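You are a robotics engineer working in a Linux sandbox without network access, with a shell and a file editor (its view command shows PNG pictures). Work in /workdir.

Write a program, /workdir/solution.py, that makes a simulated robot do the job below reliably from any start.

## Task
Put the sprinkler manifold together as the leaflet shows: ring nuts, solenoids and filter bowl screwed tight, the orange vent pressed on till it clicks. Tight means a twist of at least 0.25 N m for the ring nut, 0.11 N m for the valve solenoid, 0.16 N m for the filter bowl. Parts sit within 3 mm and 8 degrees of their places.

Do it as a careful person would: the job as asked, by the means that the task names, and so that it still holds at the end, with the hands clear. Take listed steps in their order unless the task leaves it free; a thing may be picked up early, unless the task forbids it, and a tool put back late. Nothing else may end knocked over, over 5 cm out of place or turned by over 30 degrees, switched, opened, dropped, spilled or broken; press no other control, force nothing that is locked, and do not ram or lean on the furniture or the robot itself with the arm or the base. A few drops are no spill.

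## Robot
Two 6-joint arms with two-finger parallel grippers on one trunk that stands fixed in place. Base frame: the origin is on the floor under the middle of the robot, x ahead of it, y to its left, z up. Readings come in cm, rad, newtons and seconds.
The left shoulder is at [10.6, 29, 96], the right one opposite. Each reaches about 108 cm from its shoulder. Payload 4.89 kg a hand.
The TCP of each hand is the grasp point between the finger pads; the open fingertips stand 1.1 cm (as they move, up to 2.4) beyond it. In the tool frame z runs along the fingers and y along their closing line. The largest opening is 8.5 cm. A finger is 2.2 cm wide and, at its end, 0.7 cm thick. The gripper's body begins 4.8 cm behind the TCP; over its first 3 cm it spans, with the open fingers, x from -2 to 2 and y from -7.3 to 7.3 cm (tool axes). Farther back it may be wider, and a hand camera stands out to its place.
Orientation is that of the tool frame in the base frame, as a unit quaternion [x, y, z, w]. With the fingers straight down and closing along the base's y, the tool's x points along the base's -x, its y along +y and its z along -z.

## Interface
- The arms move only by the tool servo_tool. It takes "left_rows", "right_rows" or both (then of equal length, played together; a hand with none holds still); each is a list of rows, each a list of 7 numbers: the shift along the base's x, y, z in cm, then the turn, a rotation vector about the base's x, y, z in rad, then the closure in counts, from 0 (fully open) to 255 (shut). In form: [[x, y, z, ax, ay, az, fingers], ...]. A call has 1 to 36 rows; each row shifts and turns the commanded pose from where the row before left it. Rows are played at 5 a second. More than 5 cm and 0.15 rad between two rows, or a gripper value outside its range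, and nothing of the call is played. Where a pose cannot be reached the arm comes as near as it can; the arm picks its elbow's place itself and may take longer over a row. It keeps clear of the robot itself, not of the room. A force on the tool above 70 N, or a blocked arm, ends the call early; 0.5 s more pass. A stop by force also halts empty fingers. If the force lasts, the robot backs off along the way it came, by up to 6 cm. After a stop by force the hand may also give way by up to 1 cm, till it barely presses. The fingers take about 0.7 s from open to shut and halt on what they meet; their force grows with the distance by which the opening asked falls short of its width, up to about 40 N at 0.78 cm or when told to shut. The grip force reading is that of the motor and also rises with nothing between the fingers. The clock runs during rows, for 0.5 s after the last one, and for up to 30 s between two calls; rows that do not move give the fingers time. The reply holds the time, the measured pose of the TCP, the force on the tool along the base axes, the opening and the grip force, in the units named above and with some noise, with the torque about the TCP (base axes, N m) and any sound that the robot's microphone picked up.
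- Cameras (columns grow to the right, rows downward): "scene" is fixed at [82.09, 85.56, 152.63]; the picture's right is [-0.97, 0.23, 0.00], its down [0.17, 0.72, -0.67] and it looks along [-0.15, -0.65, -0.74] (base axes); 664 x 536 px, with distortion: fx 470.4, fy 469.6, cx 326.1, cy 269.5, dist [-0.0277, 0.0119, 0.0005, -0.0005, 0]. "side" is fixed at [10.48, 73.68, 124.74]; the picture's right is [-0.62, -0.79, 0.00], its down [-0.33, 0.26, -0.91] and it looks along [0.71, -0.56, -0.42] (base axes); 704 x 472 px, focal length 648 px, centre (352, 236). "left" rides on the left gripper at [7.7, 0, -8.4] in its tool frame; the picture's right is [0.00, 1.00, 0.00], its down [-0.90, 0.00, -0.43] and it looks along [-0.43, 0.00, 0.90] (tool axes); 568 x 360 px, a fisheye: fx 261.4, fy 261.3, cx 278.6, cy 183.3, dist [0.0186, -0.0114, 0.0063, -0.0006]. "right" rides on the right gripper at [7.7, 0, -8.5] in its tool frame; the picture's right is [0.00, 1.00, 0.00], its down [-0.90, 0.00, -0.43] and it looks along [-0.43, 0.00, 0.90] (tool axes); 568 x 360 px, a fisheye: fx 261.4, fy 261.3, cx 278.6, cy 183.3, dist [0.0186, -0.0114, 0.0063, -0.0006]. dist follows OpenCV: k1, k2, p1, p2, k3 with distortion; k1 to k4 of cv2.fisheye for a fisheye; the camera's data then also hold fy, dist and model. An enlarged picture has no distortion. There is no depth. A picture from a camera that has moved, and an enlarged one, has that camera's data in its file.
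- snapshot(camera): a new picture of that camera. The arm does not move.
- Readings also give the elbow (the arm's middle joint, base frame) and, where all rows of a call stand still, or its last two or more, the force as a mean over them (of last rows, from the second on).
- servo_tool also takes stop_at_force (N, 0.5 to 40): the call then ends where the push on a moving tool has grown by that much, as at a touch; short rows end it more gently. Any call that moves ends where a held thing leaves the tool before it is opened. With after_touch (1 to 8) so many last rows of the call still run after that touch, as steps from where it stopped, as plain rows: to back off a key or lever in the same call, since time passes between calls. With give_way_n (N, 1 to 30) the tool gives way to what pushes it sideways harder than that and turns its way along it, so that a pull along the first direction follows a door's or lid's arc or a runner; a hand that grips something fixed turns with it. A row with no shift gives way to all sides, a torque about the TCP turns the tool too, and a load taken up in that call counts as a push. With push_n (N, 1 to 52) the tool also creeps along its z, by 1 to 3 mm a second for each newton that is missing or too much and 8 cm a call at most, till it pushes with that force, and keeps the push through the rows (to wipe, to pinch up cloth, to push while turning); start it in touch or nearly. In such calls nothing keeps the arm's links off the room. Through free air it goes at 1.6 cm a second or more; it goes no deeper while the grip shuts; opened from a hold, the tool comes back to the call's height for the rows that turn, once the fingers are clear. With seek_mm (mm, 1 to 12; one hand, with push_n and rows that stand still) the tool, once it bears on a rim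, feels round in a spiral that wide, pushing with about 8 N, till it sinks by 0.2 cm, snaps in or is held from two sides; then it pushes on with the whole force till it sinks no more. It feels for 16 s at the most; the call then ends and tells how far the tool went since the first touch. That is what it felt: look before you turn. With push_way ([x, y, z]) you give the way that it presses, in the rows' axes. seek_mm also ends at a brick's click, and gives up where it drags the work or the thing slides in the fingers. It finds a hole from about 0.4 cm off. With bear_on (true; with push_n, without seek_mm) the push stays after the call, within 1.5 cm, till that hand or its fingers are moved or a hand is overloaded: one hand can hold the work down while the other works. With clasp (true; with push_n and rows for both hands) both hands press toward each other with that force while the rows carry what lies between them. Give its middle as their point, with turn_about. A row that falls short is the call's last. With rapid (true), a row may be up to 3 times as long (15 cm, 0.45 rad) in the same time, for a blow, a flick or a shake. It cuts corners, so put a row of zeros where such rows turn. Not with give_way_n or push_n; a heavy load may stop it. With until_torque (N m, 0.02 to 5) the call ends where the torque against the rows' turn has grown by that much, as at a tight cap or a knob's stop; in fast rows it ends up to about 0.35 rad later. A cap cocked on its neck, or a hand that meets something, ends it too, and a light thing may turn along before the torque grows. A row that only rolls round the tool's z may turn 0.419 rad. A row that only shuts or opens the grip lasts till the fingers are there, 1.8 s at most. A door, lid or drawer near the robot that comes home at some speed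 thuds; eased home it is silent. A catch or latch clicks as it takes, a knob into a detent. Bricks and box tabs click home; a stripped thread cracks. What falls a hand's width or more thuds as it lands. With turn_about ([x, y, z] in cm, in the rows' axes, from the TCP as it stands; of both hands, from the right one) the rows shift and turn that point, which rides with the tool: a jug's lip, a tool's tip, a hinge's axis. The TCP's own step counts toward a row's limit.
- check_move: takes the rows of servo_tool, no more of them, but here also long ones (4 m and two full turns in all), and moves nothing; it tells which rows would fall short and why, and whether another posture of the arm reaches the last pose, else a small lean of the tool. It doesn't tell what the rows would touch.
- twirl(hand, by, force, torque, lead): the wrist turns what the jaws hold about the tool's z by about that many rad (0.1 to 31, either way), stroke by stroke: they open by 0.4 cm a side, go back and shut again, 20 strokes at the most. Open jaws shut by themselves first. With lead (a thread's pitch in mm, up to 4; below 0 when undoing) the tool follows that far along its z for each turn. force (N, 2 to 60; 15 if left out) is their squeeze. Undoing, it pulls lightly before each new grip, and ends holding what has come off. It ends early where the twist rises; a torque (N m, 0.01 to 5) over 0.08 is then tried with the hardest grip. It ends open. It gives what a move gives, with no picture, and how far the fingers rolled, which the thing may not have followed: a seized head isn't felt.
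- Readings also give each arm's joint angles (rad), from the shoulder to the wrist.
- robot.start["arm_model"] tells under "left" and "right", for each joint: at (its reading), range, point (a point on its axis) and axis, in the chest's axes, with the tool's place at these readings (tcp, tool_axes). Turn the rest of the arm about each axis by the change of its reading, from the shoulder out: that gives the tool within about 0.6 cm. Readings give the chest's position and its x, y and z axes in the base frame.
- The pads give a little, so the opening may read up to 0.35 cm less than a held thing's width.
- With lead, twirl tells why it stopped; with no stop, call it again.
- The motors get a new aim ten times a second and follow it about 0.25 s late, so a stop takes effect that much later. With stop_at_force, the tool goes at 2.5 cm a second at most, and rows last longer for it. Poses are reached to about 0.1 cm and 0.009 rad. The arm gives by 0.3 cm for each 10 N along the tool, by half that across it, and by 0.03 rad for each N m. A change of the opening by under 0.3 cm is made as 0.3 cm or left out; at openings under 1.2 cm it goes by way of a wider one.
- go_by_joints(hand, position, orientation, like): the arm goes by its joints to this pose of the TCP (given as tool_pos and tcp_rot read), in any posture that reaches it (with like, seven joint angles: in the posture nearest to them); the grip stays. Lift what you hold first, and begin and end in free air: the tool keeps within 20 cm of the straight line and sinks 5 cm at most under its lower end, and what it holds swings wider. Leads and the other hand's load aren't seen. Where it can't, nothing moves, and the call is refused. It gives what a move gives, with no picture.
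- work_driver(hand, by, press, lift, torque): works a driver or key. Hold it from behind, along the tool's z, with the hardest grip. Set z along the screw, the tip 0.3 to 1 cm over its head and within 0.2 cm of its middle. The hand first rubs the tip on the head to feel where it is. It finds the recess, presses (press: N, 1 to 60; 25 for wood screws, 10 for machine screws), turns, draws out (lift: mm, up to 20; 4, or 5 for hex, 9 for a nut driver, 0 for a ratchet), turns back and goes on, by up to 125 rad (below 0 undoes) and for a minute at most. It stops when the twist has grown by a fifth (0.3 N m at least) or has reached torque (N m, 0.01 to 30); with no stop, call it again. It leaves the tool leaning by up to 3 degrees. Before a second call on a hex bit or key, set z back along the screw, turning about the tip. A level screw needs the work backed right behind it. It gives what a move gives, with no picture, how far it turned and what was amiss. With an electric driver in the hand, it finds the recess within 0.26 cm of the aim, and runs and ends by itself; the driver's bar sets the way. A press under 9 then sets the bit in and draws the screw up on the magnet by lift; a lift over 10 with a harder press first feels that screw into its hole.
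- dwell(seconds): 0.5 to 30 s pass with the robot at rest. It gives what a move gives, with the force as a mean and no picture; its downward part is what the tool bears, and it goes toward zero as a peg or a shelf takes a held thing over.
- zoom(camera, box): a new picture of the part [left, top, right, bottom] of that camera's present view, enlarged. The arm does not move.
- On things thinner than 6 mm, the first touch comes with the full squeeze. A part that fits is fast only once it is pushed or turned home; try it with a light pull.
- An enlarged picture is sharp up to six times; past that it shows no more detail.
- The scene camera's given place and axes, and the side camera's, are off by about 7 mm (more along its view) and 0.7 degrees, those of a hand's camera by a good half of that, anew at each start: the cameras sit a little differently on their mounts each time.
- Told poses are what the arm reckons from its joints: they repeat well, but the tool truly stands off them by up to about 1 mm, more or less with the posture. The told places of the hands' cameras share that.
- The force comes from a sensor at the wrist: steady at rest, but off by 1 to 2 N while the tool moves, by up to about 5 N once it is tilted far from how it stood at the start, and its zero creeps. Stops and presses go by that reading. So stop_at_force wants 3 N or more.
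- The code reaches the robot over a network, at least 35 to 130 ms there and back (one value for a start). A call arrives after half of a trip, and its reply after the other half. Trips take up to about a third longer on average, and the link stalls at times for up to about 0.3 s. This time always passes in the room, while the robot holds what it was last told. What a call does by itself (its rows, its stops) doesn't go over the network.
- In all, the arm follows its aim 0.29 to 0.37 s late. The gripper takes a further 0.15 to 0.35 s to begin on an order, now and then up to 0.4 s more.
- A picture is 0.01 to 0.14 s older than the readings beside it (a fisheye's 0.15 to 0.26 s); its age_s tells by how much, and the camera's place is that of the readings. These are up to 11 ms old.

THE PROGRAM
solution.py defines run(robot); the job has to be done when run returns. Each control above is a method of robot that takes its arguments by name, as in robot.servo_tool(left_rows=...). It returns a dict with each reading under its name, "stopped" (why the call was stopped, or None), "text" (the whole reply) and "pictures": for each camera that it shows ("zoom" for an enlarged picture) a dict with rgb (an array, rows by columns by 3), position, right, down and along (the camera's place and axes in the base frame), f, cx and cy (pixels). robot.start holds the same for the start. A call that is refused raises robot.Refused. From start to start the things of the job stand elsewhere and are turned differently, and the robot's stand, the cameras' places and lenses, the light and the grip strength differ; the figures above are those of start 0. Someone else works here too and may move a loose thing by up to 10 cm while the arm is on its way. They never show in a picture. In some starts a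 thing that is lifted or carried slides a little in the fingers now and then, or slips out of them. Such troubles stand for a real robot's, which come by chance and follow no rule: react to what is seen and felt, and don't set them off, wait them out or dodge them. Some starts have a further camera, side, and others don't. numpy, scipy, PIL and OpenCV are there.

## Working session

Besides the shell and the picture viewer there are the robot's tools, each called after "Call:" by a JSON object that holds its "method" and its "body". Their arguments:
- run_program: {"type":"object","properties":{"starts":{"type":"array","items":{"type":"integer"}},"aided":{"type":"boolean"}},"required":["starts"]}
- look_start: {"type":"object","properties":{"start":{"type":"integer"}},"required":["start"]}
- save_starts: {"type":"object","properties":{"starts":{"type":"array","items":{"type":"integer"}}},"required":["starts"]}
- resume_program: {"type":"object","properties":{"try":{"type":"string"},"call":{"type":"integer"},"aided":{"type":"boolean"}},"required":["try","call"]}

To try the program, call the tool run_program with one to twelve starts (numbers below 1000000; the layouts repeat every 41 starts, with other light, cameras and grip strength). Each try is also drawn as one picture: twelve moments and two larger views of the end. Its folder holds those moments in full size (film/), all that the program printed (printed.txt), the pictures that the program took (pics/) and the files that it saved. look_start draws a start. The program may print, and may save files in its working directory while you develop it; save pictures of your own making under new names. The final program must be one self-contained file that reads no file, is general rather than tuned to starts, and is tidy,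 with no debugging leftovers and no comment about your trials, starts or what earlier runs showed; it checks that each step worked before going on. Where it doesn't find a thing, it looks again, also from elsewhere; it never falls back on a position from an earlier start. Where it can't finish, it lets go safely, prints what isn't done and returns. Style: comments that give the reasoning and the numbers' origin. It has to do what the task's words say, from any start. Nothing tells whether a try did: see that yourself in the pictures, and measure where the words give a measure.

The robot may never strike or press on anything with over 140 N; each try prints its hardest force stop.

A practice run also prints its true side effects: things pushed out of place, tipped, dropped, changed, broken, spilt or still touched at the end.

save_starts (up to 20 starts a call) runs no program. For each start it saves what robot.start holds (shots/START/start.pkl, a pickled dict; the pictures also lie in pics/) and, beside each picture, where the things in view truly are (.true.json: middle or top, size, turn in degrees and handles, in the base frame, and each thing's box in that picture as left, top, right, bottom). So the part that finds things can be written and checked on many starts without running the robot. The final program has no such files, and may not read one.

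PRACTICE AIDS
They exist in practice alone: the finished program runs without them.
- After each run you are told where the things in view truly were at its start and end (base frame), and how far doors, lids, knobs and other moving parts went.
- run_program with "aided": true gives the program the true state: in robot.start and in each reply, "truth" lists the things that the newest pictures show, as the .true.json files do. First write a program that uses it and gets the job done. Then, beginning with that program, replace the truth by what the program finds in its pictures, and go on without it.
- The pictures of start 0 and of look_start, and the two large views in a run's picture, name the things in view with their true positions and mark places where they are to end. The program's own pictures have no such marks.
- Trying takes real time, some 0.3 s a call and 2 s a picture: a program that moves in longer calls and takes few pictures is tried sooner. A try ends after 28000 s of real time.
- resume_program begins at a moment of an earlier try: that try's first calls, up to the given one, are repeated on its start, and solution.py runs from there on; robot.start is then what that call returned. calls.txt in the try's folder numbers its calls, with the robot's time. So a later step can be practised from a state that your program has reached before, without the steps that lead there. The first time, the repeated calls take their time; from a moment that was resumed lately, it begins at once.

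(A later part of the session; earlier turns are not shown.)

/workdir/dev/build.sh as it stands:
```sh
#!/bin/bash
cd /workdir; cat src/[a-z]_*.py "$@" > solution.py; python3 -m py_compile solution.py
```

```bash
cd /workdir; cat src/f_job.py
```

```text
# ---------------------------------------------------------------- the job

class Job:
    def __init__(self, robot):
        self.bench = Bench()
        self.left, self.right = self.arms = [Arm(robot, side, self.bench) for side in ("left", "right")]
        self.random = np.random.default_rng(0)
        self.setbacks = 0      # since the last part was finished
        self.urgency = 1       # grows each time that the present part is set down, lest that go on for ever
        self.stale = False     # whether something may lie where the map does not have it
        self.blocked = []      # spots at which setting a part down has failed
        self.clarity = 0.0     # the share of the manifold's edges that the left camera can make out

    def missing(self, kind):
        return [seat for seat in kind.seats if (kind, seat) not in self.bench.fitted]

    def use(self, arm):
        """One arm works at a time."""
        (self.right if arm is self.left else self.left).park()
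        return arm

    # ---- finding things

    def wide_views(self, shift):
        return [view for arm in (self.right, self.left) for view in self.use(arm).survey(shift)]

    def look_over(self, shift):
        """Maps the workplace, and learns from the manifold how each hand's camera truly sits."""
        bench, views = self.bench, self.wide_views(shift)
        if bench.find_manifold(views) < 0.4:   # most of its marks have their colour where it stands
            raise Setback("the manifold is not to be seen")
        bench.find_leaflet(views)
        for view in views:
            bench.hide_leaflet(view)
        bench.map_fixtures(views)
        bench.fixed = np.maximum(bench.fixed, (bench.level + 8) * (bench.fixed > 0))   # parts may stand anywhere
        bench.update()
        bench.origin, bench.yaw, self.clarity = self.calibrate(self.left)
        bench.level = bench.origin[2]
        self.calibrate(self.right)
        bench.map_fixtures(views)
        bench.update()
        bench.find_parts(views, LEAFLET_ORDER, self.random)

    def calibrate(self, arm):
        """Fits the manifold's pose, the tool's error and the camera's turn; returns that pose and its match."""
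        def pose(x, view):
            return x[:3], spin(x[3]), camera.error_with(x[4:7], x[7:])

        camera, views = arm.camera, self.use(arm).look_round(self.bench.origin + 3 * UP, 14)
        start = np.r_[self.bench.trim_manifold(views), np.zeros(6)]
        spread = np.array([1, 1, 0.5, 0.1] + [0.1] * 3 + [0.007] * 3)   # the last six as the robot's data say
        best, best_quality = start, 0
        for attempt in range(10):
            first = start + 0.2 * bool(attempt) * spread * self.random.normal(size=10)
            x, quality = fit_edges(MANIFOLD_BODY, pose, start, spread, views,
                                   (0.7, 0.5, 0.4, 0.3, 0.2, 0.12, 0.1), 0.4, first=first)
            if quality > best_quality:
                best, best_quality = x, quality
            if best_quality > 0.5:
                break
        if best_quality < 0.3:
            raise Setback("the manifold's outline does not show clearly enough")
        camera.error = camera.error_with(best[4:7], best[7:])
        camera.tool_error = best[4:7].clip(-0.16, 0.16)   # it is about 1 mm; more would be the pictures' error
        arm.aim = arm.at, arm.axes
        return best[:3], best[3], best_quality

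    def follow_manifold(self, views, covers=()):
        """The manifold stands loose, so its place is renewed from each picture that shows it."""
        origin, yaw, quality = self.bench.fit_manifold(views, covers)
        if quality < 0.75 * self.clarity:   # at a wrong place it is under 0.7 of that, at the right one over 0.85
            raise Setback("the manifold is not where it was")
        self.bench.origin, self.bench.yaw = origin, yaw
        self.bench.update()

    def search(self, kind, shift):
        """Looks over the bench again; returns guesses at where parts of this kind are."""
        bench, views = self.bench, self.wide_views(shift)
        for view in views:
            bench.hide_leaflet(view)
        own = [view for view in views if view.camera is self.left.camera]   # the two arms differ by a mm or two
        try:
            self.follow_manifold(own)
        except Setback:
            bench.find_manifold(views)
            self.follow_manifold(own)
        bench.find_parts(views, list(filter(self.missing, LEAFLET_ORDER)), self.random)
        self.stale = False
        # One that has fallen onto the manifold comes first, as it may be in the next one's way.
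        seated = [bench.seated(kind, seat, kind.rest) for seat in self.missing(kind)]
        loose, strays = [part for part in bench.loose if part.kind is kind], bench.strays(kind, views, self.random)
        return seated + (strays + loose if len(loose) < len(seated) else loose + strays)

    def examine(self, guess, arm):
        """Measures a part's pose from close by. Returns None, and forgets it, if it is not there."""
        bench, kind = self.bench, guess.kind
        on_manifold = bench.over_manifold(guess.middle, 1.0)
        views = self.use(arm).look_closely(guess.middle, kind.size + (4.5 if on_manifold else 2.2))
        bench.loose = [other for other in bench.loose if other is not guess]
        covers, guesses = [], [guess]
        if on_manifold:
            self.follow_manifold(views, [guess.solid])
            covers = bench.covers()
            guesses += [bench.seated(kind, seat, height) for seat in self.missing(kind)
                        for height in {kind.rest, kind.home}
                        if np.linalg.norm(bench.on_manifold([*seat, 0])[:2] - guess.middle[:2]) < 3]
        guesses += search_colours(kind, views, guess.middle, ALL_WAYS, 0.8, 0.45, bench.unrest, self.random)
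        part, edges, colours = best_pose(guesses, views, bench.unrest, covers)
        if kind.either_way_up and part.axis[2] < 0:
            part.axis = -part.axis
        # Nothing that it could lean on is thinner than 0.3 cm, so a smaller lean is the fit's error.
        if angle_between(part.axis, UP) * 2 * kind.radius < 0.3:
            part.axis = UP
        # Bits of the manifold pass for a grey or black part with up to 0.43 of its edges.
        found = ((edges > 0.48 or edges + colours > 1.2 or not bench.over_manifold(part.middle))
                 and edges > 0.3 and edges + colours > 0.6 and bench.open[bench.cell(part.middle)] > 0
                 and bench.unrest(kind, part.middle[None], part.axis[None]) < 0.5 and not bench.within_manifold(part)
                 and not any(other is kind and overlap(part, bench.seated(kind, seat, kind.home))
                             for other, seat in bench.fitted))
        if found:
            bench.loose = [part] + [other for other in bench.loose if not overlap(part, other)]
        bench.update()
        return part if found else None

    def find(self, kind):
        """The next part of this kind, and the arm that has measured it."""
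        # If the first is gone it is a hazard in an unknown place, so the search comes at once.
        known = [] if self.stale else [part for part in self.bench.loose if part.kind is kind][:1]
        searches = (self.search(kind, shift) for shift in self.random.permutation([0, 5, -5]))
        for guess in itertools.chain(known, itertools.chain.from_iterable(searches)):
            arm = self.arm_for(guess)
            part = self.examine(guess, arm)
            if part:
                return part, arm
        self.setbacks += 3   # one more such round is of use, many are not
        raise Setback(f"no {kind.name} is to be seen")

    def arm_for(self, part):
        if self.bench.over_manifold(part.middle):
            return self.left
        grasp = self.plan(part, self.arms)
        return grasp.arm if grasp else min(self.arms, key=lambda arm: np.linalg.norm(arm.base - part.middle))

    # ---- planning

    def staging_spots(self, part):
        """A dozen good places for a part, all where the left hand can take it from above."""
        spots, costs = self.bench.spots(part.kind.radius)
        costs = costs + 0.012 * np.linalg.norm(spots - part.middle, axis=1) + self.shake(len(costs))
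        above = spots + [0.7, 0, part.kind.height + 6]   # where the next grip would begin, with some reserve
        costs += self.left.strain(above, hand_axes(self.left.heading(spots), 0 * costs))
        for place in self.blocked:
            costs += 3 * (np.linalg.norm(spots - place, axis=1) < 8)
        chosen = []
        for i in np.argsort(costs)[:np.isfinite(costs).sum()]:
            if len(chosen) < 12 and all(np.linalg.norm(spots[i] - spots[j]) > 5 for j in chosen):
                chosen.append(i)
        return spots[chosen], costs[chosen]

    def shake(self, shape):
        """Chance added to costs after setbacks, so that the same thing is not tried for ever."""
        return self.random.uniform(0, 0.5 * min(self.setbacks, 4), shape)

    def plan(self, part, arms, for_seat=True):
        """The best grasp: one that serves to fit the part if there is any, else one to set it down."""
        best, least, ways = None, np.inf, ways_to_hold(part.kind)
        with self.bench.without(part):
            if for_seat and self.left in arms:
                straight = [way for way in ways if way[2].axis[2] < -0.95]
                for cost, (_, width, held), at, axes in grasps(self.left, part, straight, self.shake):
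                    cost += 1.5 * abs(held.axis[0])
                    if cost < least:
                        cost += seat_poses(self.left, held, width, self.missing(part.kind)[0])[2].min()
                    if cost < least:
                        best, least = Grasp(self.left, at, axes, width, held, True), cost
                if least < 3 + self.setbacks:   # no way with a second grip would be much cheaper
                    return best
            spots, costs = self.staging_spots(part)
            for arm in arms:
                for cost, (_, width, held), at, axes in grasps(arm, part, ways, self.shake):
                    # The 1.5 stands for the second grip that this will take.
                    rest, place, _ = setting_down(arm, held, width, spots, costs, self.urgency, least - cost - 1.5)
                    if place is not None:
                        best, least = Grasp(arm, at, axes, width, held, False), cost + 1.5 + rest
            for arm in arms if best is None else []:
                pinches = ways + ways_to_pinch(part.kind)
                for cost, (_, width, held), at, axes in grasps(arm, part, pinches, self.shake, SCANT):
                    if cost < least:
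                        best, least = Grasp(arm, at, axes, width, held, False, rough=True), cost
        return best

    # ---- handling

    def confirm(self, arm, part):
        """A last look, from just before the grip, that a part is still where it was measured."""
        views = [arm.look(part.middle, part.kind.size + 1)]
        covers = self.bench.covers() if self.bench.over_manifold(part.middle, 1.0) else []
        seen, edges = fit_part(part, views, (0.1, 0.1, 0.1, 0.05, 0.05), covers=covers)
        match = edges + max(colour_quality(seen, views), -0.15)   # glare on its top can wash the colour out
        if match < 0.45 or np.linalg.norm(seen.middle - part.middle) > 0.5:
            raise Setback(f"the {part.kind.name} is not where it was")

    def reach(self, arm, at, axes, width, part=None, spare=SPARE):
        """Brings the open fingers round a thing."""
        arm.width = width
        self.use(arm).grip(width + spare)
        arm.travel(at - APPROACH * axes[:, 2], axes, still=3)
        if part:
            self.confirm(arm, part)
        if arm.glide(at, step=0.3, still=2, stop_at_force=5) and np.linalg.norm(arm.at - at) > 0.3:
            arm.let_go(spare)
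            raise Setback("the fingers met something on their way")

    def pick_up(self, part, grasp):
        arm = grasp.arm
        self.reach(arm, grasp.at, grasp.axes, grasp.width, part, SCANT if grasp.rough else SPARE)
        if grasp.rough:
            arm.grip(0)
            arm.width = max(arm.gap, 0.3)
        arm.squeeze()
        self.bench.loose.remove(part)
        self.bench.update()
        arm.load = grasp.held
        arm.expect_free(arm.glide(arm.aim[0] + 2 * UP, step=0.4, still=3, stop_at_force=10))
        arm.measure_load()

    def hover(self, arm, goal, on_manifold):
        """Trims the hand's pose till the held part is seen to be at `goal()`."""
        for _ in range(4):
            view = arm.measure_load()
            held = arm.load.carried(arm.at, arm.axes)
            if on_manifold:
                self.follow_manifold([view, arm.look(goal().middle - 2 * UP, 10)], [held.solid])
            lean = np.cross(held.axis, goal().axis)
            axes = turn(unit(lean) * angle_between(held.axis, goal().axis)) @ arm.axes
            at = goal().middle - axes @ arm.load.middle
            if np.linalg.norm(lean) > 0.3 or not np.isfinite(arm.strain(at[None], axes[None])[0]):
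                raise Setback("the part has turned in the fingers")
            # A correction this small comes out true, so it needs no further look.
            close = np.linalg.norm(at - arm.at) < 0.3 and np.linalg.norm(lean) < 0.06
            arm.expect_free(arm.glide(at, axes, 0.5, 0 if close else 3, stop_at_force=8))
            if close:
                return

    def set_down(self, arm):
        """Stands the held part on a free spot, or lays it there."""
        spots, costs = self.staging_spots(arm.load.carried(arm.at, arm.axes))
        _, at, axes = setting_down(arm, arm.load, arm.width, spots, costs, self.urgency)
        if at is None:
            raise Setback("no place to set the part down")
        self.blocked.append(at)
        goal = arm.load.carried(at + 1.3 * UP, axes)
        arm.travel(at + 1.3 * UP, axes, still=3)
        if goal.axis[2] > 0.99:
            self.hover(arm, lambda: goal, False)
        arm.lower(2)
        self.blocked.clear()
        self.urgency += 1
        self.bench.loose.insert(0, arm.load.carried(arm.at, arm.axes))
        self.bench.update()
        arm.let_go()

    def put_on(self, kind):
        """Lowers the part that the left hand holds onto its seat, and lets go."""
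        arm, bench, seat = self.left, self.bench, self.missing(kind)[0]

        def short():
            return arm.load.carried(arm.at, arm.axes).middle[2] - bench.seated(kind, seat, kind.rest).middle[2]

        for _ in range(3):
            at, axes, costs = seat_poses(arm, arm.load, arm.width, seat)
            # The grip was chosen to have room; if it is a hair off, the fingers may brush the seat.
            costs = np.minimum(costs, 3 + hindrance(arm, at + 0.3 * UP, axes, arm.width, 0, arm.load))
            if not np.isfinite(costs.min()):
                raise Setback("the part cannot be put on as it is held")
            best = (costs + self.shake(len(costs))).argmin()
            arm.travel(at[best] + (kind.rim + 1.2 - kind.home) * UP, axes[best], still=3)
            self.hover(arm, lambda: bench.seated(kind, seat, kind.rim + 1.2), True)
            arm.lower(short() + 0.4)
            # A steady push gets it past a chamfer. The spiral comes second, as it may drag the manifold.
            for way in ({"still": 8}, {"still": 4, "seek_mm": 3}):
                if short() > (kind.ledge - kind.rest) / 2:
                    arm.glide(arm.at, push_n=6, push_way=[0, 0, -1], **way)
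                    arm.expect_free(None)
            if short() < (kind.ledge - kind.rest) * 0.65:
                bench.loose.insert(0, bench.seated(kind, seat, kind.rest))
                bench.update()
                arm.let_go(SCANT)
                return
            arm.expect_free(arm.glide(arm.at + (kind.rim + 1.2 - kind.rest - short()) * UP, step=0.4))
        raise Setback(f"the {kind.name} does not go onto its seat")

    def above_seat(self, part, seat, hold, width, depth):
        """The best pose, fingers straight down, for a part's own height `hold` when it is home."""
        with self.bench.without(part):
            at, axes, costs = seat_poses(self.left, held_part(part.kind, hold, width, depth), width, seat)
        costs += self.left.strain(at, axes @ spin(1.8))   # the wrist needs room to tighten
        if not np.isfinite(costs.min()):
            raise Setback("the seat cannot be got at")
        best = (costs + self.shake(len(costs))).argmin()
        return at[best], axes[best]

    def screw(self, part, seat, cocked):
        """Runs a thread down and tightens it. One that has jammed short of home is first undone."""
        arm, kind = self.left, part.kind
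        hold, width = kind.holds[0]
        at, axes = self.above_seat(part, seat, hold, width, 0.9)
        self.reach(arm, at + (kind.rest - kind.home) * UP, axes, width, part)
        arm.squeeze()
        arm.glide(arm.at - 0.1 * UP)
        if cocked:
            arm.call("twirl", hand=arm.side, by=-13, force=30, lead=-kind.pitch)
        # The threads have two turns (12.6 rad). The quick strokes stop short of tight, as they stop late.
        arm.call("twirl", hand=arm.side, by=15, force=15, torque=0.8 * kind.tight, lead=kind.pitch)
        arm.let_go()

        self.reach(arm, at, axes, width)
        zero = arm.twist(readings=4)
        arm.squeeze()
        # Pressing on it with 40 N for each N m keeps the manifold from turning along; the arm gives 0.03 cm a N.
        arm.glide(arm.aim[0] - 0.03 * 40 * kind.tight * UP, step=0.15)
        # The twist is read at rest, where the sensor is steady, and is taken beyond what is asked by
        # several times a reading's error. Its peak counts: it ebbs as the manifold creeps on the bench.
        twist = 0
        for _ in range(30):
            arm.glide(arm.aim[0], arm.aim[1] @ spin(0.05 if twist < kind.tight else 0.03), still=2)
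            twist = max(twist, arm.twist() - zero)
            if twist > 1.3 * kind.tight + 0.05:
                break
        arm.let_go()
        if twist < kind.tight + 0.06:
            raise Setback(f"the {kind.name} turns and does not get tight")

    def press(self, part, seat):
        """Presses the vent home with the shut fingertips."""
        arm, kind = self.left, part.kind
        at, axes = self.above_seat(part, seat, kind.height, 0, 0)
        self.use(arm).grip(0)
        above = at + (part.middle[2] - self.bench.seated(kind, seat, kind.home).middle[2] + 0.7) * UP
        arm.travel(above, axes, still=3)
        self.confirm(arm, part)
        for force in (26, 38):   # push fits take up to 30 N
            if not arm.clicked:
                arm.glide(at - 1.5 * UP, step=0.08, stop_at_force=force)
                arm.glide(above)
        if not arm.clicked:
            raise Setback(f"the {kind.name} does not click")

    def beyond_reach(self):
        """How far the farthest free seat is past where the left hand can work straight from above."""
        seats = self.bench.on_manifold([(*seat, 17) for kind in LEAFLET_ORDER for seat in self.missing(kind)])
        return max(np.linalg.norm(self.left.raised(seat, FINGERS_DOWN, 0)[0] - seat) for seat in seats)

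    def draw_nearer(self):
        """Slides the manifold toward the robot by its main pipe."""
        arm, options = self.left, []
        for (point, width), yaw in itertools.product(PIPE_HOLDS, self.bench.yaw + np.array([0, np.pi])):
            at, axes = self.bench.on_manifold(point) + (fingertip(width) - 0.6) * UP, hand_axes(yaw, 0)
            options.append((hindrance(arm, at[None], axes[None], width)[0] + self.shake(1)[0], at, axes, width))
        cost, at, axes, width = min(options, key=lambda option: option[0])
        if not np.isfinite(cost):
            raise Setback("the manifold is out of reach")
        self.reach(arm, at, axes, width)
        arm.squeeze()
        start = arm.at
        arm.glide(start - [self.beyond_reach() + 2, 0, 0], step=0.3, stop_at_force=25)
        self.bench.origin = self.bench.origin + (arm.at - start) * [1, 1, 0]
        self.bench.update()
        self.stale = True   # it may have pushed things aside
        arm.let_go()

    # ---- the steps

    def seat_under(self, part):
        """The free seat that a part stands on, if any, and how far it is above its final height.

        The bounds are the task's: 3 mm, and a little under 8 degrees.
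        """
        for seat in self.missing(part.kind):
            off = part.middle - self.bench.seated(part.kind, seat, part.kind.home).middle
            if np.hypot(*off[:2]) < 0.3 and off[2] < part.kind.rest - part.kind.home + 0.3 and part.axis[2] > 0.992:
                return seat, off[2]
        return None, None

    def neighbours(self, part, room):
        """The loose parts that are within about this room of a part."""
        return [other for other in self.bench.loose if other is not part
                and np.linalg.norm(other.skin[::20, None] - part.skin[::20], axis=2).min() < room]

    def put_aside(self, guess, arm):
        """Stands a part that is in the way on a free spot; returns whether that could be done."""
        part = self.examine(guess, arm)
        grasp = part and self.plan(part, [arm], for_seat=False)
        if grasp:
            self.pick_up(part, grasp)
            self.set_down(arm)
        return bool(grasp)

    def make_room(self, part, arm):
        """For a part that cannot be gripped: moves a neighbour that is in the way, or else the part itself."""
        for other in self.neighbours(part, 4.5):
            with self.bench.without(other):
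                helps = self.plan(part, [arm])
            if helps and self.put_aside(other, arm):
                return
        with self.bench.without(part):
            cost, at, axes, shift = dragging(arm, part, self.shake)
        if not np.isfinite(cost):
            raise Setback(f"there is no way to get at the {part.kind.name}")
        self.use(arm).grip(0)
        arm.travel(at + UP, axes)
        arm.lower(1.5)
        arm.glide(arm.aim[0], still=4, push_n=6, push_way=[0, 0, -1])
        arm.glide(arm.aim[0] + shift, step=0.2, push_n=6, push_way=[0, 0, -1])
        arm.glide(arm.aim[0] - APPROACH * axes[:, 2], step=0.8)
        part.middle = part.middle + shift
        self.setbacks += 1

    def move(self, part, arm):
        """Takes a part to its seat, or to where that can be done from."""
        # One that a finger might brush off a board is stood up first, which it would have to be anyway.
        if any(self.bench.perched(other) and self.put_aside(other, arm) for other in self.neighbours(part, 2.5)):
            return
        kind, grasp = part.kind, self.plan(part, [arm])
        if grasp is None:
            self.make_room(part, arm)
            return
        self.pick_up(part, grasp)
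        if grasp.for_seat:
            self.left.clicked = False
            self.put_on(kind)
        else:
            self.set_down(arm)

    def empty(self, arm):
        """Frees a hand that a setback has left holding something."""
        if arm.load:
            self.set_down(arm)
        elif arm.closure == 255 and arm.gap > 0.3:
            arm.let_go()

    def fit(self, kind):
        """Fits one more part of this kind, going by what each look at it shows."""
        self.setbacks, self.urgency, fastened = 0, 1, False
        for _ in range(24):   # a part takes up to five rounds if nothing goes wrong
            if self.setbacks > 14:
                break
            try:
                for arm in self.arms:
                    self.empty(arm)
                part, arm = self.find(kind)
                seat, above = self.seat_under(part)
                if self.beyond_reach():
                    self.draw_nearer()
                elif seat is None:
                    fastened = False
                    self.move(part, arm)
                elif kind.rest == kind.home or (fastened and above < 0.28):   # loose threads stand 0.4 higher
                    self.bench.loose.remove(part)
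                    self.bench.fitted.append((kind, seat))
                    self.bench.update()
                    return True
                elif kind.pitch:
                    self.screw(part, seat, cocked=fastened)
                    fastened = True
                else:
                    self.press(part, seat)
                    fastened = True
            except MISHAPS as setback:
                print(f"{kind.name}: {setback}")
                self.setbacks += 1
                self.stale = True
        return False

    def assemble(self):
        for shift in (0, 6, -6):
            try:
                self.look_over(shift)
            except MISHAPS as setback:
                print(setback)
            else:
                # The leaflet's order is binding, so a part that cannot be fitted ends the work.
                return all(self.fit(kind) for kind in LEAFLET_ORDER for _ in kind.seats)
        return False

    def finish(self):
        """Leaves both hands empty and clear of the bench."""
        for arm in self.arms * 3:
            try:
                self.empty(arm)
                arm.park()
            except MISHAPS as setback:
                print(setback)


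def run(robot):
    job = Job(robot)
    done = job.assemble()
    job.finish()
    undone = [kind.name for kind in LEAFLET_ORDER for _ in job.missing(kind)]
    print("The manifold is put together." if done else f"Not fitted: {', '.join(undone)}.")
```

```bash
cd /workdir; cat dev/h_log.py; cat dev/sb.sh dev/lg.sh
```

```text
# ======== development harness: logs only
import sys,pickle,time,traceback,copy
np.set_printoptions(precision=2,suppress=True,linewidth=250)
class H: truth=[]; calls=0; zooms=0; t=0; events=[]; last={}; job=None; log=None
SHORT={'diaphragm':'valve diaphragm','spring':'bonnet spring','bonnet':'valve bonnet','solenoid':'valve solenoid'}
def say(*a): print(f'{H.t:6.0f} c{H.calls}',*a,file=H.log)
def terr(p):
    T=[t for t in H.truth if t['name']==SHORT.get(p.kind.name,p.kind.name)]
    if not T: return None
    t=min(T,key=lambda t:np.linalg.norm(p.middle-t['centre'])); return (p.middle-t['centre']).round(2),t.get('tilt')
def tilt(p): return round(float(np.degrees(angle_between(p.axis,UP))))
def pk(p): return p and (p.kind.name,np.array(p.middle),np.array(p.axis))
def vk(v): return dict(n=v.n,f=v.focal,cx=v.centre[0]+.5,cy=v.centre[1]+.5,position=v.told_at,along=v.told_axes[:,2],right=v.told_axes[:,0],gap=v.gap,side=v.side)
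def state():
    B=H.job.bench; return dict(origin=B.origin,yaw=B.yaw,fitted=[(k.name,s) for k,s in B.fitted],loose=[pk(p) for p in B.loose],truth=H.truth,call=H.calls)
class Proxy:
    def __init__(s,r): s.r=r; s.start=r.start; s.Refused=r.Refused
    def __getattr__(s,name):
        def f(**k):
            H.calls+=1; r=getattr(s.r,name)(**k); H.t=r.get('time',H.t)
            if name=='zoom': H.zooms+=1; H.truth=r.get('truth',[])
            else:
                side='left' if 'left_rows' in k or k.get('hand')=='left' else 'right'
                notes=[l for l in r['text'].split('\n') if any(w in l for w in('heard','rolled','went since','strokes'))]
                if r['stopped'] or notes or 'push_n' in k:
                    say('  ~',name[:5],{a:b for a,b in k.items() if 'rows' not in a and a not in('hand','push_way')},str(r['stopped']).split('hand): ')[-1][:60],notes,np.array(r[side+'_tool_pos']),'F',np.array(r[side+'_ft_force']),'Mz',r[side+'_moment'][2],'gap',r[side+'_finger_gap'])
            return r
        return f
def wrap(owner,name):
    def deco(f):
        old=owner[name] if isinstance(owner,dict) else getattr(owner,name); new=lambda *a,**k:f(old,*a,**k)
        owner.__setitem__(name,new) if isinstance(owner,dict) else setattr(owner,name,new)
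    return deco
@wrap(Arm,'zoom')
def _(old,s,box): v=old(s,box); v.n=H.zooms-1; v.side=s.side; v.gap=s.gap; H.last.setdefault('views',[]).append(v); H.last['views']=H.last['views'][-8:]; return v
@wrap(globals(),'best_pose')
def _(old,*a,**k): r=old(*a,**k); H.last['pose']=r; return r
@wrap(globals(),'fit_part')
def _(old,*a,**k): r=old(*a,**k); H.last.setdefault('fits',[]).append(r); H.last['fits']=H.last['fits'][-6:]; return r
@wrap(Bench,'fit_manifold')
def _(old,s,views,covers=()):
    st=state(); r=old(s,views,covers); M=[t for t in H.truth if 'manifold' in t['name']]
    say(f'  man q{r[2]:.2f} d',r[0]-s.origin,f'{np.degrees(r[1]-s.yaw):.2f}',M and (np.array(M[0]['centre'])-r[0]),f'pic{views[0].n}')
    H.events.append(dict(e='man',views=[vk(v) for v in views],covers=[(c.outline,c.at,c.axes[:,2]) for c in covers],r=r,**st)); return r
@wrap(globals(),'fit_held')
def _(old,*a,**k): r=old(*a,**k); H.last['held']=r; return r
@wrap(Arm,'twist')
def _(old,s,readings=1): r=old(s,readings); H.last.setdefault('tw',[]).append(f'{r:.2f}'+'*'*(readings>1)); return r
@wrap(Job,'calibrate')
def _(old,s,arm): r=old(s,arm); say('cal',arm.side,r,arm.camera.error*[10,10,10,1e3,1e3,1e3],arm.camera.tool_error*10); return r
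@wrap(Bench,'find_parts')
def _(old,s,views,*a,**k):
    st=state(); old(s,views,*a,**k); say('parts',*[f'{p.kind.name.split()[-1][:3]}({p.middle[0]:.0f},{p.middle[1]:.0f})' for p in s.loose])
    H.events.append(dict(e='parts',views=[vk(v) for v in views],**st))
@wrap(Job,'examine')
def _(old,s,guess,arm):
    st=state(); r=old(s,guess,arm); p,e,c=H.last['pose']; views=H.last['views'][-3:]
    seat=min((p.middle-s.bench.seated(p.kind,x,p.kind.home).middle for x in p.kind.seats),key=np.linalg.norm)
    say('examine',guess.kind.name,arm.side,'OK' if r else 'NONE',p.middle,f'tilt {tilt(p)} e{e:.2f} c{c:.2f} err',terr(p),f'seat {seat}' if np.linalg.norm(seat)<4 else '',f'pic{views[0].n}')
    H.events.append(dict(e='examine',views=[vk(v) for v in views],guess=pk(guess),r=(pk(p),e,c),after=state(),**st)); return r
@wrap(Job,'pick_up')
def _(old,s,part,g):
    say('pick',g.arm.side,'SEAT' if g.for_seat else 'ROUGH' if g.rough else 'stage',f'hand tilt {np.degrees(angle_between(g.axes[:,2],-UP)):.0f} held',g.held.middle,f'lean {np.degrees(np.arctan2(g.held.axis[0],-g.held.axis[2])):.0f} w{g.width}'); return old(s,part,g)
@wrap(Job,'confirm')
def _(old,s,arm,part):
    H.last['fits']=[]
    try: return old(s,arm,part)
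    finally:
        p,e=H.last['fits'][-1]; v=H.last['views'][-1]; say(f'  pre e{e:.2f} c{colour_quality(p,[v]):.2f} d',p.middle-part.middle,'err',terr(part),f'gap {arm.gap} pic{v.n}')
        H.events.append(dict(e='pre',views=[vk(v)],guess=pk(part),**state()))
@wrap(Arm,'measure_load')
def _(old,arm):
    before=arm.load; st=state(); v=old(arm); p=arm.load.carried(arm.at,arm.axes); e=H.last['held'][1]; t=terr(p)
    say(f'  load e{e:.2f}{" KEPT"*bool(e<=.3)} d',arm.load.middle-before.middle,f'turned {np.degrees(angle_between(arm.load.axis,before.axis)):.1f} tilt {tilt(p)} err(tool)',t and (t[0]@arm.axes,t[1]),f'gap {arm.gap} pic{v.n}')
    H.events.append(dict(e='load',views=[vk(v)],before=pk(before),r=pk(arm.load),at=arm.at,axes=arm.axes,width=arm.width,**{**st,'truth':H.truth})); return v
@wrap(Job,'screw')
def _(old,s,*a,**k):
    H.last['tw']=[]; say('screw',k)
    try: return old(s,*a,**k)
    finally: say('  twists',*H.last['tw'])
@wrap(Arm,'lower')
def _(old,s,d):
    old(s,d); p=s.load and s.load.carried(s.at,s.axes); p and say('  lowered',p.middle,f'low {p.skin[:,2].min()-s.bench.level:.2f} rest {p.kind.rest} tilt {tilt(p)}')
for n in ('press','set_down','search','draw_nearer','make_room'):
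    wrap(Job,n)(lambda old,*a,n=n:(say(n),old(*a))[1])
@wrap(Job,'fit')
def _(old,s,kind):
    H.events.append(dict(e='fit',kind=kind.name,**state())); say('=====',kind.name); r=old(s,kind); dump(); return r
@wrap(Setback,'__init__')
def _(old,s,*a):
    say('!!!!! SETBACK',*a); old(s,*a); H.sb=getattr(H,'sb',0)+1
    if H.job.setbacks>=7 or H.sb>45: raise RuntimeError('harness: too many setbacks')
@wrap(Job,'__init__')
def _(old,s,r): H.job=s; old(s,r)
def dump():
    B=H.job.bench; pickle.dump(dict(events=H.events,cams={a.side:(a.camera.error,a.camera.wood) for a in H.job.arms},camdict={a.side:a.camera.__dict__ for a in H.job.arms},bench={k:getattr(B,k) for k in('level','fixed','boards','bare','open','leaflet')}),open('log.pkl','wb'))
plain_run=run
def run(robot):
    H.log=open('log.txt','w',buffering=1); out=sys.stdout; sys.stdout=H.log
    try: plain_run(Proxy(robot))
    except Exception: traceback.print_exc(file=H.log); print('CRASH',file=out)
    dump(); import resource,os; say('end; cpu',round(time.process_time()),'MB',resource.getrusage(0).ru_maxrss//1024,os.environ.get('OMP_NUM_THREADS'),cv2.getNumThreads(),'fitted',len(H.job.bench.fitted)); print('fitted',len(H.job.bench.fitted),file=out)
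#!/bin/bash
for d in /workdir/runs/$1_start*; do echo "== ${d##*start} $(tail -1 $d/log.txt)"; grep -E "SETBACK|Traceback|ROUGH|make_room|draw_nearer|cocked': True|seek_mm|KEPT|thud" $d/log.txt | sed -e 's/  */ /g' | cut -c1-130; done
#!/bin/bash
# lg.sh folder [from to]
awk -v a=${2:-0} -v b=${3:-99999} '!($1+0>0) || ($1>=a && $1<=b)' /workdir/runs/$1/log.txt | grep -v "man q" | grep -v NONE | sed -e 's/array//g' -e 's/the force on the tool changed by as much as was asked; the c/force/' -e 's/  */ /g' | cut -c1-170
```

```bash
cd /workdir; dev/build.sh dev/h_log.py; df -h /workdir | tail -1; free -m
```

```text
/dev/vda        252G   10G   72G  13% /
               total        used        free      shared  buff/cache   available
Mem:            3984         408        3550          13         290        3575
Swap:              0           0           0
```

Call:
{"method": "run_program", "body": {"starts": [171,212,148,149,150,123,126,143], "aided": true}}

```text
start 171: the program ran to its end; ended at 1648 s after 771 calls; force stops 0; side effects: none; picture: runs/032_start171/film.png
truly, at the start (base frame, cm): sprinkler manifold middle [84.2, 22.0, 77.5], turned -83.0 degrees; valve diaphragm middle [74.4, 39.8, 75.9], turned 77.0 degrees; bonnet spring middle [79.9, 49.0, 76.3], turned -10.0 degrees; valve bonnet middle [81.9, 54.1, 76.6], turned -163.0 degrees; valve diaphragm middle [95.7, 41.8, 75.9], turned -48.0 degrees; bonnet spring middle [97.3, 49.7, 75.1], turned -110.0 degrees; valve bonnet middle [72.9, 66.3, 75.4], turned -159.0 degrees; filter screen middle [89.9, 65.5, 76.9], turned -61.0 degrees; ring nut middle [87.7, -7.0, 76.1], turned -159.0 degrees; valve solenoid middle [85.1, -16.9, 76.5], turned -100.0 degrees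; ring nut middle [74.5, -10.3, 76.1], turned -14.0 degrees; valve solenoid middle [80.6, -18.8, 75.3], turned -89.0 degrees; filter bowl middle [96.5, -11.7, 77.0], turned -69.0 degrees; air vent middle [99.3, -3.2, 75.6], turned 63.0 degrees; parts board middle [83.0, 51.5, 75.0], turned -90.0 degrees; parts board middle [85.1, -6.0, 75.0], turned -94.0 degrees
truly, at the end (base frame, cm): sprinkler manifold middle [83.9, 22.1, 77.5], turned -83.0 degrees; valve diaphragm middle [81.6, 21.8, 80.1], turned 125.0 degrees; bonnet spring middle [82.6, 12.9, 80.6], turned -61.0 degrees; valve bonnet middle [82.7, 12.9, 80.9], turned 166.0 degrees; valve diaphragm middle [82.7, 12.9, 80.1], turned -102.0 degrees; bonnet spring middle [81.6, 21.8, 80.6], turned -125.0 degrees; valve bonnet middle [81.6, 21.9, 80.9], turned 171.0 degrees; filter screen middle [80.6, 30.8, 81.9], turned -90.0 degrees; ring nut middle [82.6, 12.9, 80.1], turned -144.0 degrees; valve solenoid middle [88.1, 22.6, 81.4], turned -40.0 degrees; ring nut middle [81.6, 21.8, 80.1], turned 7.0 degrees; valve solenoid middle [89.2, 13.7, 81.4], turned -89.0 degrees; filter bowl middle [80.5, 30.7, 82.4], turned -58.0 degrees; air vent middle [87.0, 31.5, 80.6], turned 93.0 degrees
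fitted 13

start 212: the program ran to its end; ended at 1690 s after 731 calls; force stops 0; side effects: none; picture: runs/032_start212/film.png
truly, at the start (base frame, cm): sprinkler manifold middle [84.2, 22.0, 77.5], turned -83.0 degrees; valve diaphragm middle [74.4, 39.8, 75.9], turned 77.0 degrees; bonnet spring middle [79.9, 49.0, 76.3], turned -10.0 degrees; valve bonnet middle [81.9, 54.1, 76.6], turned -163.0 degrees; valve diaphragm middle [95.7, 41.8, 75.9], turned -48.0 degrees; bonnet spring middle [97.3, 49.7, 75.1], turned -110.0 degrees; valve bonnet middle [72.9, 66.3, 75.4], turned -159.0 degrees; filter screen middle [89.9, 65.5, 76.9], turned -61.0 degrees; ring nut middle [87.7, -7.0, 76.1], turned -159.0 degrees; valve solenoid middle [85.1, -16.9, 76.5], turned -100.0 degrees; ring nut middle [74.5, -10.3, 76.1], turned -14.0 degrees; valve solenoid middle [80.6, -18.8, 75.3], turned -89.0 degrees; filter bowl middle [96.5, -11.7, 77.0], turned -69.0 degrees; air vent middle [99.3, -3.2, 75.6], turned 63.0 degrees; parts board middle [85.1, -6.0, 75.0], turned -94.0 degrees
truly, at the end (base frame, cm): sprinkler manifold middle [84.1, 22.0, 77.5], turned -83.0 degrees; valve diaphragm middle [81.8, 21.7, 80.1], turned 126.0 degrees; bonnet spring middle [82.8, 12.8, 80.6], turned -40.0 degrees; valve bonnet middle [82.9, 12.8, 80.9], turned 166.0 degrees; valve diaphragm middle [82.8, 12.8, 80.1], turned -71.0 degrees; bonnet spring middle [81.8, 21.8, 80.6], turned -125.0 degrees; valve bonnet middle [81.7, 21.7, 80.9], turned 171.0 degrees; filter screen middle [80.6, 30.6, 81.9], turned -91.0 degrees; ring nut middle [82.8, 12.8, 80.1], turned -122.0 degrees; valve solenoid middle [88.3, 22.5, 81.4], turned -26.0 degrees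; ring nut middle [81.7, 21.7, 80.1], turned 8.0 degrees; valve solenoid middle [89.4, 13.6, 81.4], turned -75.0 degrees; filter bowl middle [80.6, 30.7, 82.4], turned -50.0 degrees; air vent middle [87.2, 31.5, 80.6], turned 78.0 degrees
fitted 13

start 148: the program ran to its end; ended at 1663 s after 733 calls; force stops 0; side effects: none; picture: runs/032_start148/film.png
truly, at the start (base frame, cm): sprinkler manifold middle [82.7, 17.7, 77.5], turned 13.0 degrees; valve diaphragm middle [81.4, 40.3, 76.2], turned 120.0 degrees; bonnet spring middle [78.7, 61.0, 75.1], turned -82.0 degrees; valve bonnet middle [73.0, 54.0, 76.6], turned -152.0 degrees; valve diaphragm middle [94.1, 37.9, 76.2], turned -139.0 degrees; bonnet spring middle [90.6, 44.6, 76.3], turned 132.0 degrees; valve bonnet middle [94.1, 57.2, 76.1], turned -113.0 degrees; filter screen middle [70.9, 47.5, 78.1], turned -175.0 degrees; ring nut middle [84.2, -4.1, 76.1], turned 176.0 degrees; valve solenoid middle [73.2, -13.5, 76.5], turned -146.0 degrees; ring nut middle [75.5, -20.9, 76.0], turned -73.0 degrees; valve solenoid middle [87.4, -10.2, 76.5], turned 170.0 degrees; filter bowl middle [91.0, -15.4, 78.5], turned -91.0 degrees; air vent middle [90.5, 0.5, 76.8], turned 5.0 degrees; parts board middle [81.9, 45.8, 75.0], turned -87.0 degrees; parts board middle [82.9, -9.6, 75.0], turned -91.0 degrees
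truly, at the end (base frame, cm): sprinkler manifold middle [82.6, 17.8, 77.5], turned 13.0 degrees; valve diaphragm middle [83.1, 15.4, 80.1], turned 96.0 degrees; bonnet spring middle [91.9, 17.4, 80.6], turned -21.0 degrees; valve bonnet middle [83.1, 15.5, 80.9], turned 148.0 degrees; valve diaphragm middle [91.9, 17.4, 80.1], turned -154.0 degrees; bonnet spring middle [83.0, 15.4, 80.6], turned 121.0 degrees; valve bonnet middle [91.9, 17.5, 80.9], turned -115.0 degrees; filter screen middle [74.3, 13.5, 81.9], turned 154.0 degrees; ring nut middle [83.1, 15.5, 80.1], turned 167.0 degrees; valve solenoid middle [90.4, 23.9, 81.4], turned -129.0 degrees; ring nut middle [91.9, 17.5, 80.1], turned 22.0 degrees; valve solenoid middle [81.7, 21.9, 81.4], turned -166.0 degrees; filter bowl middle [74.3, 13.5, 82.4], turned -70.0 degrees; air vent middle [72.9, 19.9, 80.6], turned -38.0 degrees
fitted 13

start 149: the program ran to its end; ended at 1849 s after 809 calls; force stops 0; side effects: none; picture: runs/032_start149/film.png
truly, at the start (base frame, cm): sprinkler manifold middle [77.8, 26.8, 77.5], turned 0.0 degrees; valve diaphragm middle [74.1, 49.0, 76.2], turned 52.0 degrees; bonnet spring middle [81.1, 54.6, 76.3], turned 5.0 degrees; valve bonnet middle [71.4, 59.8, 76.6], turned -16.0 degrees; valve diaphragm middle [93.1, 44.8, 75.9], turned -126.0 degrees; bonnet spring middle [96.9, 54.2, 75.1], turned -144.0 degrees; valve bonnet middle [84.3, 70.3, 75.4], turned -103.0 degrees; filter screen middle [75.6, 70.8, 76.9], turned 106.0 degrees; ring nut middle [73.4, 6.3, 76.1], turned 114.0 degrees; valve solenoid middle [85.7, 7.9, 76.5], turned -3.0 degrees; ring nut middle [71.5, -11.6, 75.6], turned -128.0 degrees; valve solenoid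 middle [89.1, -7.0, 76.5], turned -2.0 degrees; filter bowl middle [97.7, -7.9, 76.6], turned 40.0 degrees; air vent middle [97.0, 11.7, 75.4], turned 34.0 degrees; parts board middle [83.0, 56.5, 75.0], turned -90.0 degrees; parts board middle [83.0, -0.5, 75.0], turned -90.0 degrees
truly, at the end (base frame, cm): sprinkler manifold middle [77.7, 26.8, 77.5], turned -1.0 degrees; valve diaphragm middle [77.7, 24.4, 80.1], turned 37.0 degrees; bonnet spring middle [77.7, 24.4, 80.6], turned -11.0 degrees; valve bonnet middle [77.8, 24.4, 80.9], turned -47.0 degrees; valve diaphragm middle [86.8, 24.3, 80.1], turned -118.0 degrees; bonnet spring middle [86.8, 24.3, 80.6], turned -143.0 degrees; valve bonnet middle [86.7, 24.4, 80.9], turned -163.0 degrees; filter screen middle [68.8, 24.5, 81.9], turned 75.0 degrees; ring nut middle [86.7, 24.3, 80.1], turned 165.0 degrees; valve solenoid middle [77.8, 31.0, 81.4], turned 166.0 degrees; ring nut middle [77.7, 24.4, 80.1], turned 170.0 degrees; valve solenoid middle [86.8, 30.9, 81.4], turned -40.0 degrees; filter bowl middle [68.7, 24.5, 82.4], turned 114.0 degrees; air vent middle [68.8, 31.1, 80.6], turned 9.0 degrees
fitted 13

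start 150: the program ran to its end; ended at 2022 s after 915 calls; force stops 0; side effects: none; picture: runs/032_start150/film.png
truly, at the start (base frame, cm): sprinkler manifold middle [80.9, 19.2, 77.5], turned 27.0 degrees; valve diaphragm middle [81.2, 41.2, 76.2], turned -166.0 degrees; bonnet spring middle [80.0, 61.5, 75.1], turned -178.0 degrees; valve bonnet middle [75.2, 60.2, 75.4], turned 92.0 degrees; valve diaphragm middle [92.2, 38.5, 76.2], turned 163.0 degrees; bonnet spring middle [97.7, 44.8, 75.1], turned -174.0 degrees; valve bonnet middle [85.9, 59.6, 75.7], turned 17.0 degrees; filter screen middle [81.9, 53.5, 78.1], turned -123.0 degrees; ring nut middle [71.3, -5.6, 76.1], turned 88.0 degrees; valve solenoid middle [87.7, -8.0, 76.5], turned -23.0 degrees; ring nut middle [73.9, -21.1, 76.1], turned 12.0 degrees; valve solenoid middle [86.9, -18.3, 76.5], turned 50.0 degrees; filter bowl middle [94.4, -14.8, 77.2], turned -97.0 degrees; air vent middle [100.7, -12.4, 75.6], turned 87.0 degrees; parts board middle [83.0, 46.5, 75.0], turned -90.0 degrees; parts board middle [82.9, -11.7, 75.0], turned -83.0 degrees
truly, at the end (base frame, cm): sprinkler manifold middle [80.7, 19.3, 77.5], turned 27.0 degrees; valve diaphragm middle [81.8, 17.1, 80.1], turned 164.0 degrees; bonnet spring middle [89.7, 21.2, 80.6], turned 122.0 degrees; valve bonnet middle [81.8, 17.1, 80.9], turned -11.0 degrees; valve diaphragm middle [89.8, 21.2, 80.1], turned 163.0 degrees; bonnet spring middle [81.8, 17.1, 80.6], turned 126.0 degrees; valve bonnet middle [89.8, 21.2, 80.9], turned -14.0 degrees; filter screen middle [73.8, 13.0, 81.9], turned -152.0 degrees; ring nut middle [81.8, 17.1, 80.1], turned 94.0 degrees; valve solenoid middle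 [78.8, 23.0, 81.4], turned -67.0 degrees; ring nut middle [89.8, 21.2, 80.1], turned 35.0 degrees; valve solenoid middle [86.8, 27.1, 81.4], turned 1.0 degrees; filter bowl middle [73.8, 13.1, 82.4], turned -58.0 degrees; air vent middle [70.8, 18.9, 80.6], turned 56.0 degrees
fitted 13

start 123: the program ran to its end; ended at 1831 s after 837 calls; force stops 0; side effects: none; picture: runs/032_start123/film.png
truly, at the start (base frame, cm): sprinkler manifold middle [76.1, 17.8, 77.5], turned -91.0 degrees; valve diaphragm middle [79.9, 38.9, 76.2], turned 171.0 degrees; bonnet spring middle [78.1, 59.8, 74.8], turned 179.0 degrees; valve bonnet middle [69.9, 53.5, 76.2], turned 17.0 degrees; valve diaphragm middle [94.7, 41.5, 76.2], turned -52.0 degrees; bonnet spring middle [97.0, 46.5, 75.1], turned -147.0 degrees; valve bonnet middle [83.6, 51.7, 76.6], turned 16.0 degrees; filter screen middle [87.4, 57.4, 78.1], turned -55.0 degrees; ring nut middle [76.0, -11.0, 76.1], turned 27.0 degrees; valve solenoid middle [87.2, -11.6, 76.5], turned 1.0 degrees; ring nut middle [76.5, -20.8, 76.1], turned 82.0 degrees; valve solenoid middle [85.2, -0.6, 76.5], turned 85.0 degrees; filter bowl middle [91.0, -16.2, 78.5], turned -89.0 degrees; air vent middle [93.7, -8.4, 76.8], turned 97.0 degrees; parts board middle [83.0, 46.5, 75.0], turned -90.0 degrees
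truly, at the end (base frame, cm): sprinkler manifold middle [75.6, 18.6, 77.5], turned -90.0 degrees; valve diaphragm middle [73.2, 18.6, 80.1], turned 143.0 degrees; bonnet spring middle [73.1, 9.6, 80.6], turned 74.0 degrees; valve bonnet middle [73.2, 9.6, 80.9], turned -30.0 degrees; valve diaphragm middle [73.1, 9.7, 80.1], turned -82.0 degrees; bonnet spring middle [73.3, 18.6, 80.6], turned -159.0 degrees; valve bonnet middle [73.2, 18.6, 80.9], turned -30.0 degrees; filter screen middle [62.7, 31.4, 75.1], turned 50.0 degrees; ring nut middle [73.2, 18.6, 80.1], turned 35.0 degrees; valve solenoid middle [79.8, 18.5, 81.4], turned 76.0 degrees; ring nut middle [73.1, 9.6, 80.1], turned 87.0 degrees; valve solenoid middle [79.7, 9.5, 81.4], turned -85.0 degrees; filter bowl middle [73.2, 27.6, 82.4], turned 27.0 degrees; air vent middle [79.8, 27.5, 80.6], turned -51.0 degrees
fitted 13

start 126: the program ran to its end; ended at 1604 s after 708 calls; force stops 0; side effects: none; picture: runs/032_start126/film.png
truly, at the start (base frame, cm): sprinkler manifold middle [86.0, 19.6, 77.5], turned -86.0 degrees; valve diaphragm middle [86.3, 39.6, 76.2], turned 155.0 degrees; bonnet spring middle [71.7, 45.3, 76.3], turned -77.0 degrees; valve bonnet middle [77.1, 59.7, 75.7], turned -173.0 degrees; valve diaphragm middle [94.2, 45.1, 76.2], turned -43.0 degrees; bonnet spring middle [91.5, 38.7, 76.3], turned -13.0 degrees; valve bonnet middle [91.5, 60.6, 75.4], turned -151.0 degrees; filter screen middle [75.4, 42.8, 78.1], turned -147.0 degrees; ring nut middle [71.1, -16.0, 76.1], turned -128.0 degrees; valve solenoid middle [68.9, 12.7, 75.3], turned -66.0 degrees; ring nut middle [81.4, -12.4, 76.1], turned -99.0 degrees; valve solenoid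 middle [89.1, -27.5, 75.3], turned -36.0 degrees; filter bowl middle [94.5, -16.9, 77.1], turned -94.0 degrees; air vent middle [91.9, -2.9, 76.8], turned -131.0 degrees; parts board middle [83.0, -10.5, 75.0], turned -90.0 degrees
truly, at the end (base frame, cm): sprinkler manifold middle [83.5, 19.7, 77.5], turned -87.0 degrees; valve diaphragm middle [81.5, 10.7, 80.1], turned 124.0 degrees; bonnet spring middle [81.5, 10.6, 80.6], turned -77.0 degrees; valve bonnet middle [81.6, 10.7, 80.9], turned 144.0 degrees; valve diaphragm middle [81.2, 19.6, 80.1], turned -58.0 degrees; bonnet spring middle [81.1, 19.6, 80.6], turned -15.0 degrees; valve bonnet middle [81.2, 19.6, 80.9], turned 149.0 degrees; filter screen middle [80.7, 28.5, 81.9], turned -161.0 degrees; ring nut middle [81.1, 19.6, 80.1], turned -110.0 degrees; valve solenoid middle [87.7, 19.9, 81.4], turned -27.0 degrees; ring nut middle [81.5, 10.6, 80.1], turned -123.0 degrees; valve solenoid middle [88.1, 10.9, 81.4], turned 129.0 degrees; filter bowl middle [80.7, 28.6, 82.4], turned -34.0 degrees; air vent middle [87.3, 28.9, 80.6], turned 123.0 degrees
fitted 13

start 143: the program ran to its end; ended at 1601 s after 715 calls; force stops 0; side effects: none; picture: runs/032_start143/film.png
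truly, at the start (base frame, cm): sprinkler manifold middle [82.4, 15.2, 77.5], turned 9.0 degrees; valve diaphragm middle [73.6, 34.8, 75.9], turned -85.0 degrees; bonnet spring middle [72.1, 41.8, 76.3], turned -55.0 degrees; valve bonnet middle [79.6, 53.4, 76.6], turned -157.0 degrees; valve diaphragm middle [90.8, 41.5, 76.2], turned -86.0 degrees; bonnet spring middle [96.9, 38.3, 74.8], turned -91.0 degrees; valve bonnet middle [87.4, 47.9, 76.7], turned -97.0 degrees; filter screen middle [90.4, 59.4, 76.9], turned 126.0 degrees; ring nut middle [79.7, -8.5, 76.1], turned -4.0 degrees; valve solenoid middle [87.3, 0.1, 76.5], turned 101.0 degrees; ring nut middle [72.9, 0.5, 75.8], turned 164.0 degrees; valve solenoid middle [72.2, -9.7, 76.5], turned 60.0 degrees; filter bowl middle [91.2, -16.1, 78.5], turned -90.0 degrees; air vent middle [98.8, -13.5, 75.6], turned 18.0 degrees; parts board middle [83.0, 46.5, 75.0], turned -90.0 degrees; parts board middle [83.0, -10.5, 75.0], turned -90.0 degrees
truly, at the end (base frame, cm): sprinkler manifold middle [82.3, 15.3, 77.5], turned 9.0 degrees; valve diaphragm middle [82.7, 13.0, 80.1], turned -85.0 degrees; bonnet spring middle [82.8, 13.0, 80.6], turned -86.0 degrees; valve bonnet middle [82.8, 12.9, 80.9], turned 174.0 degrees; valve diaphragm middle [91.6, 14.4, 80.1], turned -99.0 degrees; bonnet spring middle [91.7, 14.3, 80.6], turned -60.0 degrees; valve bonnet middle [91.6, 14.3, 80.9], turned -126.0 degrees; filter screen middle [73.8, 11.6, 81.9], turned 96.0 degrees; ring nut middle [91.6, 14.3, 80.1], turned -27.0 degrees; valve solenoid middle [81.7, 19.5, 81.4], turned 158.0 degrees; ring nut middle [82.7, 13.0, 80.1], turned -159.0 degrees; valve solenoid middle [90.6, 20.9, 81.4], turned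 -154.0 degrees; filter bowl middle [73.8, 11.6, 82.4], turned -68.0 degrees; air vent middle [72.8, 18.1, 80.6], turned -44.0 degrees
fitted 13
```

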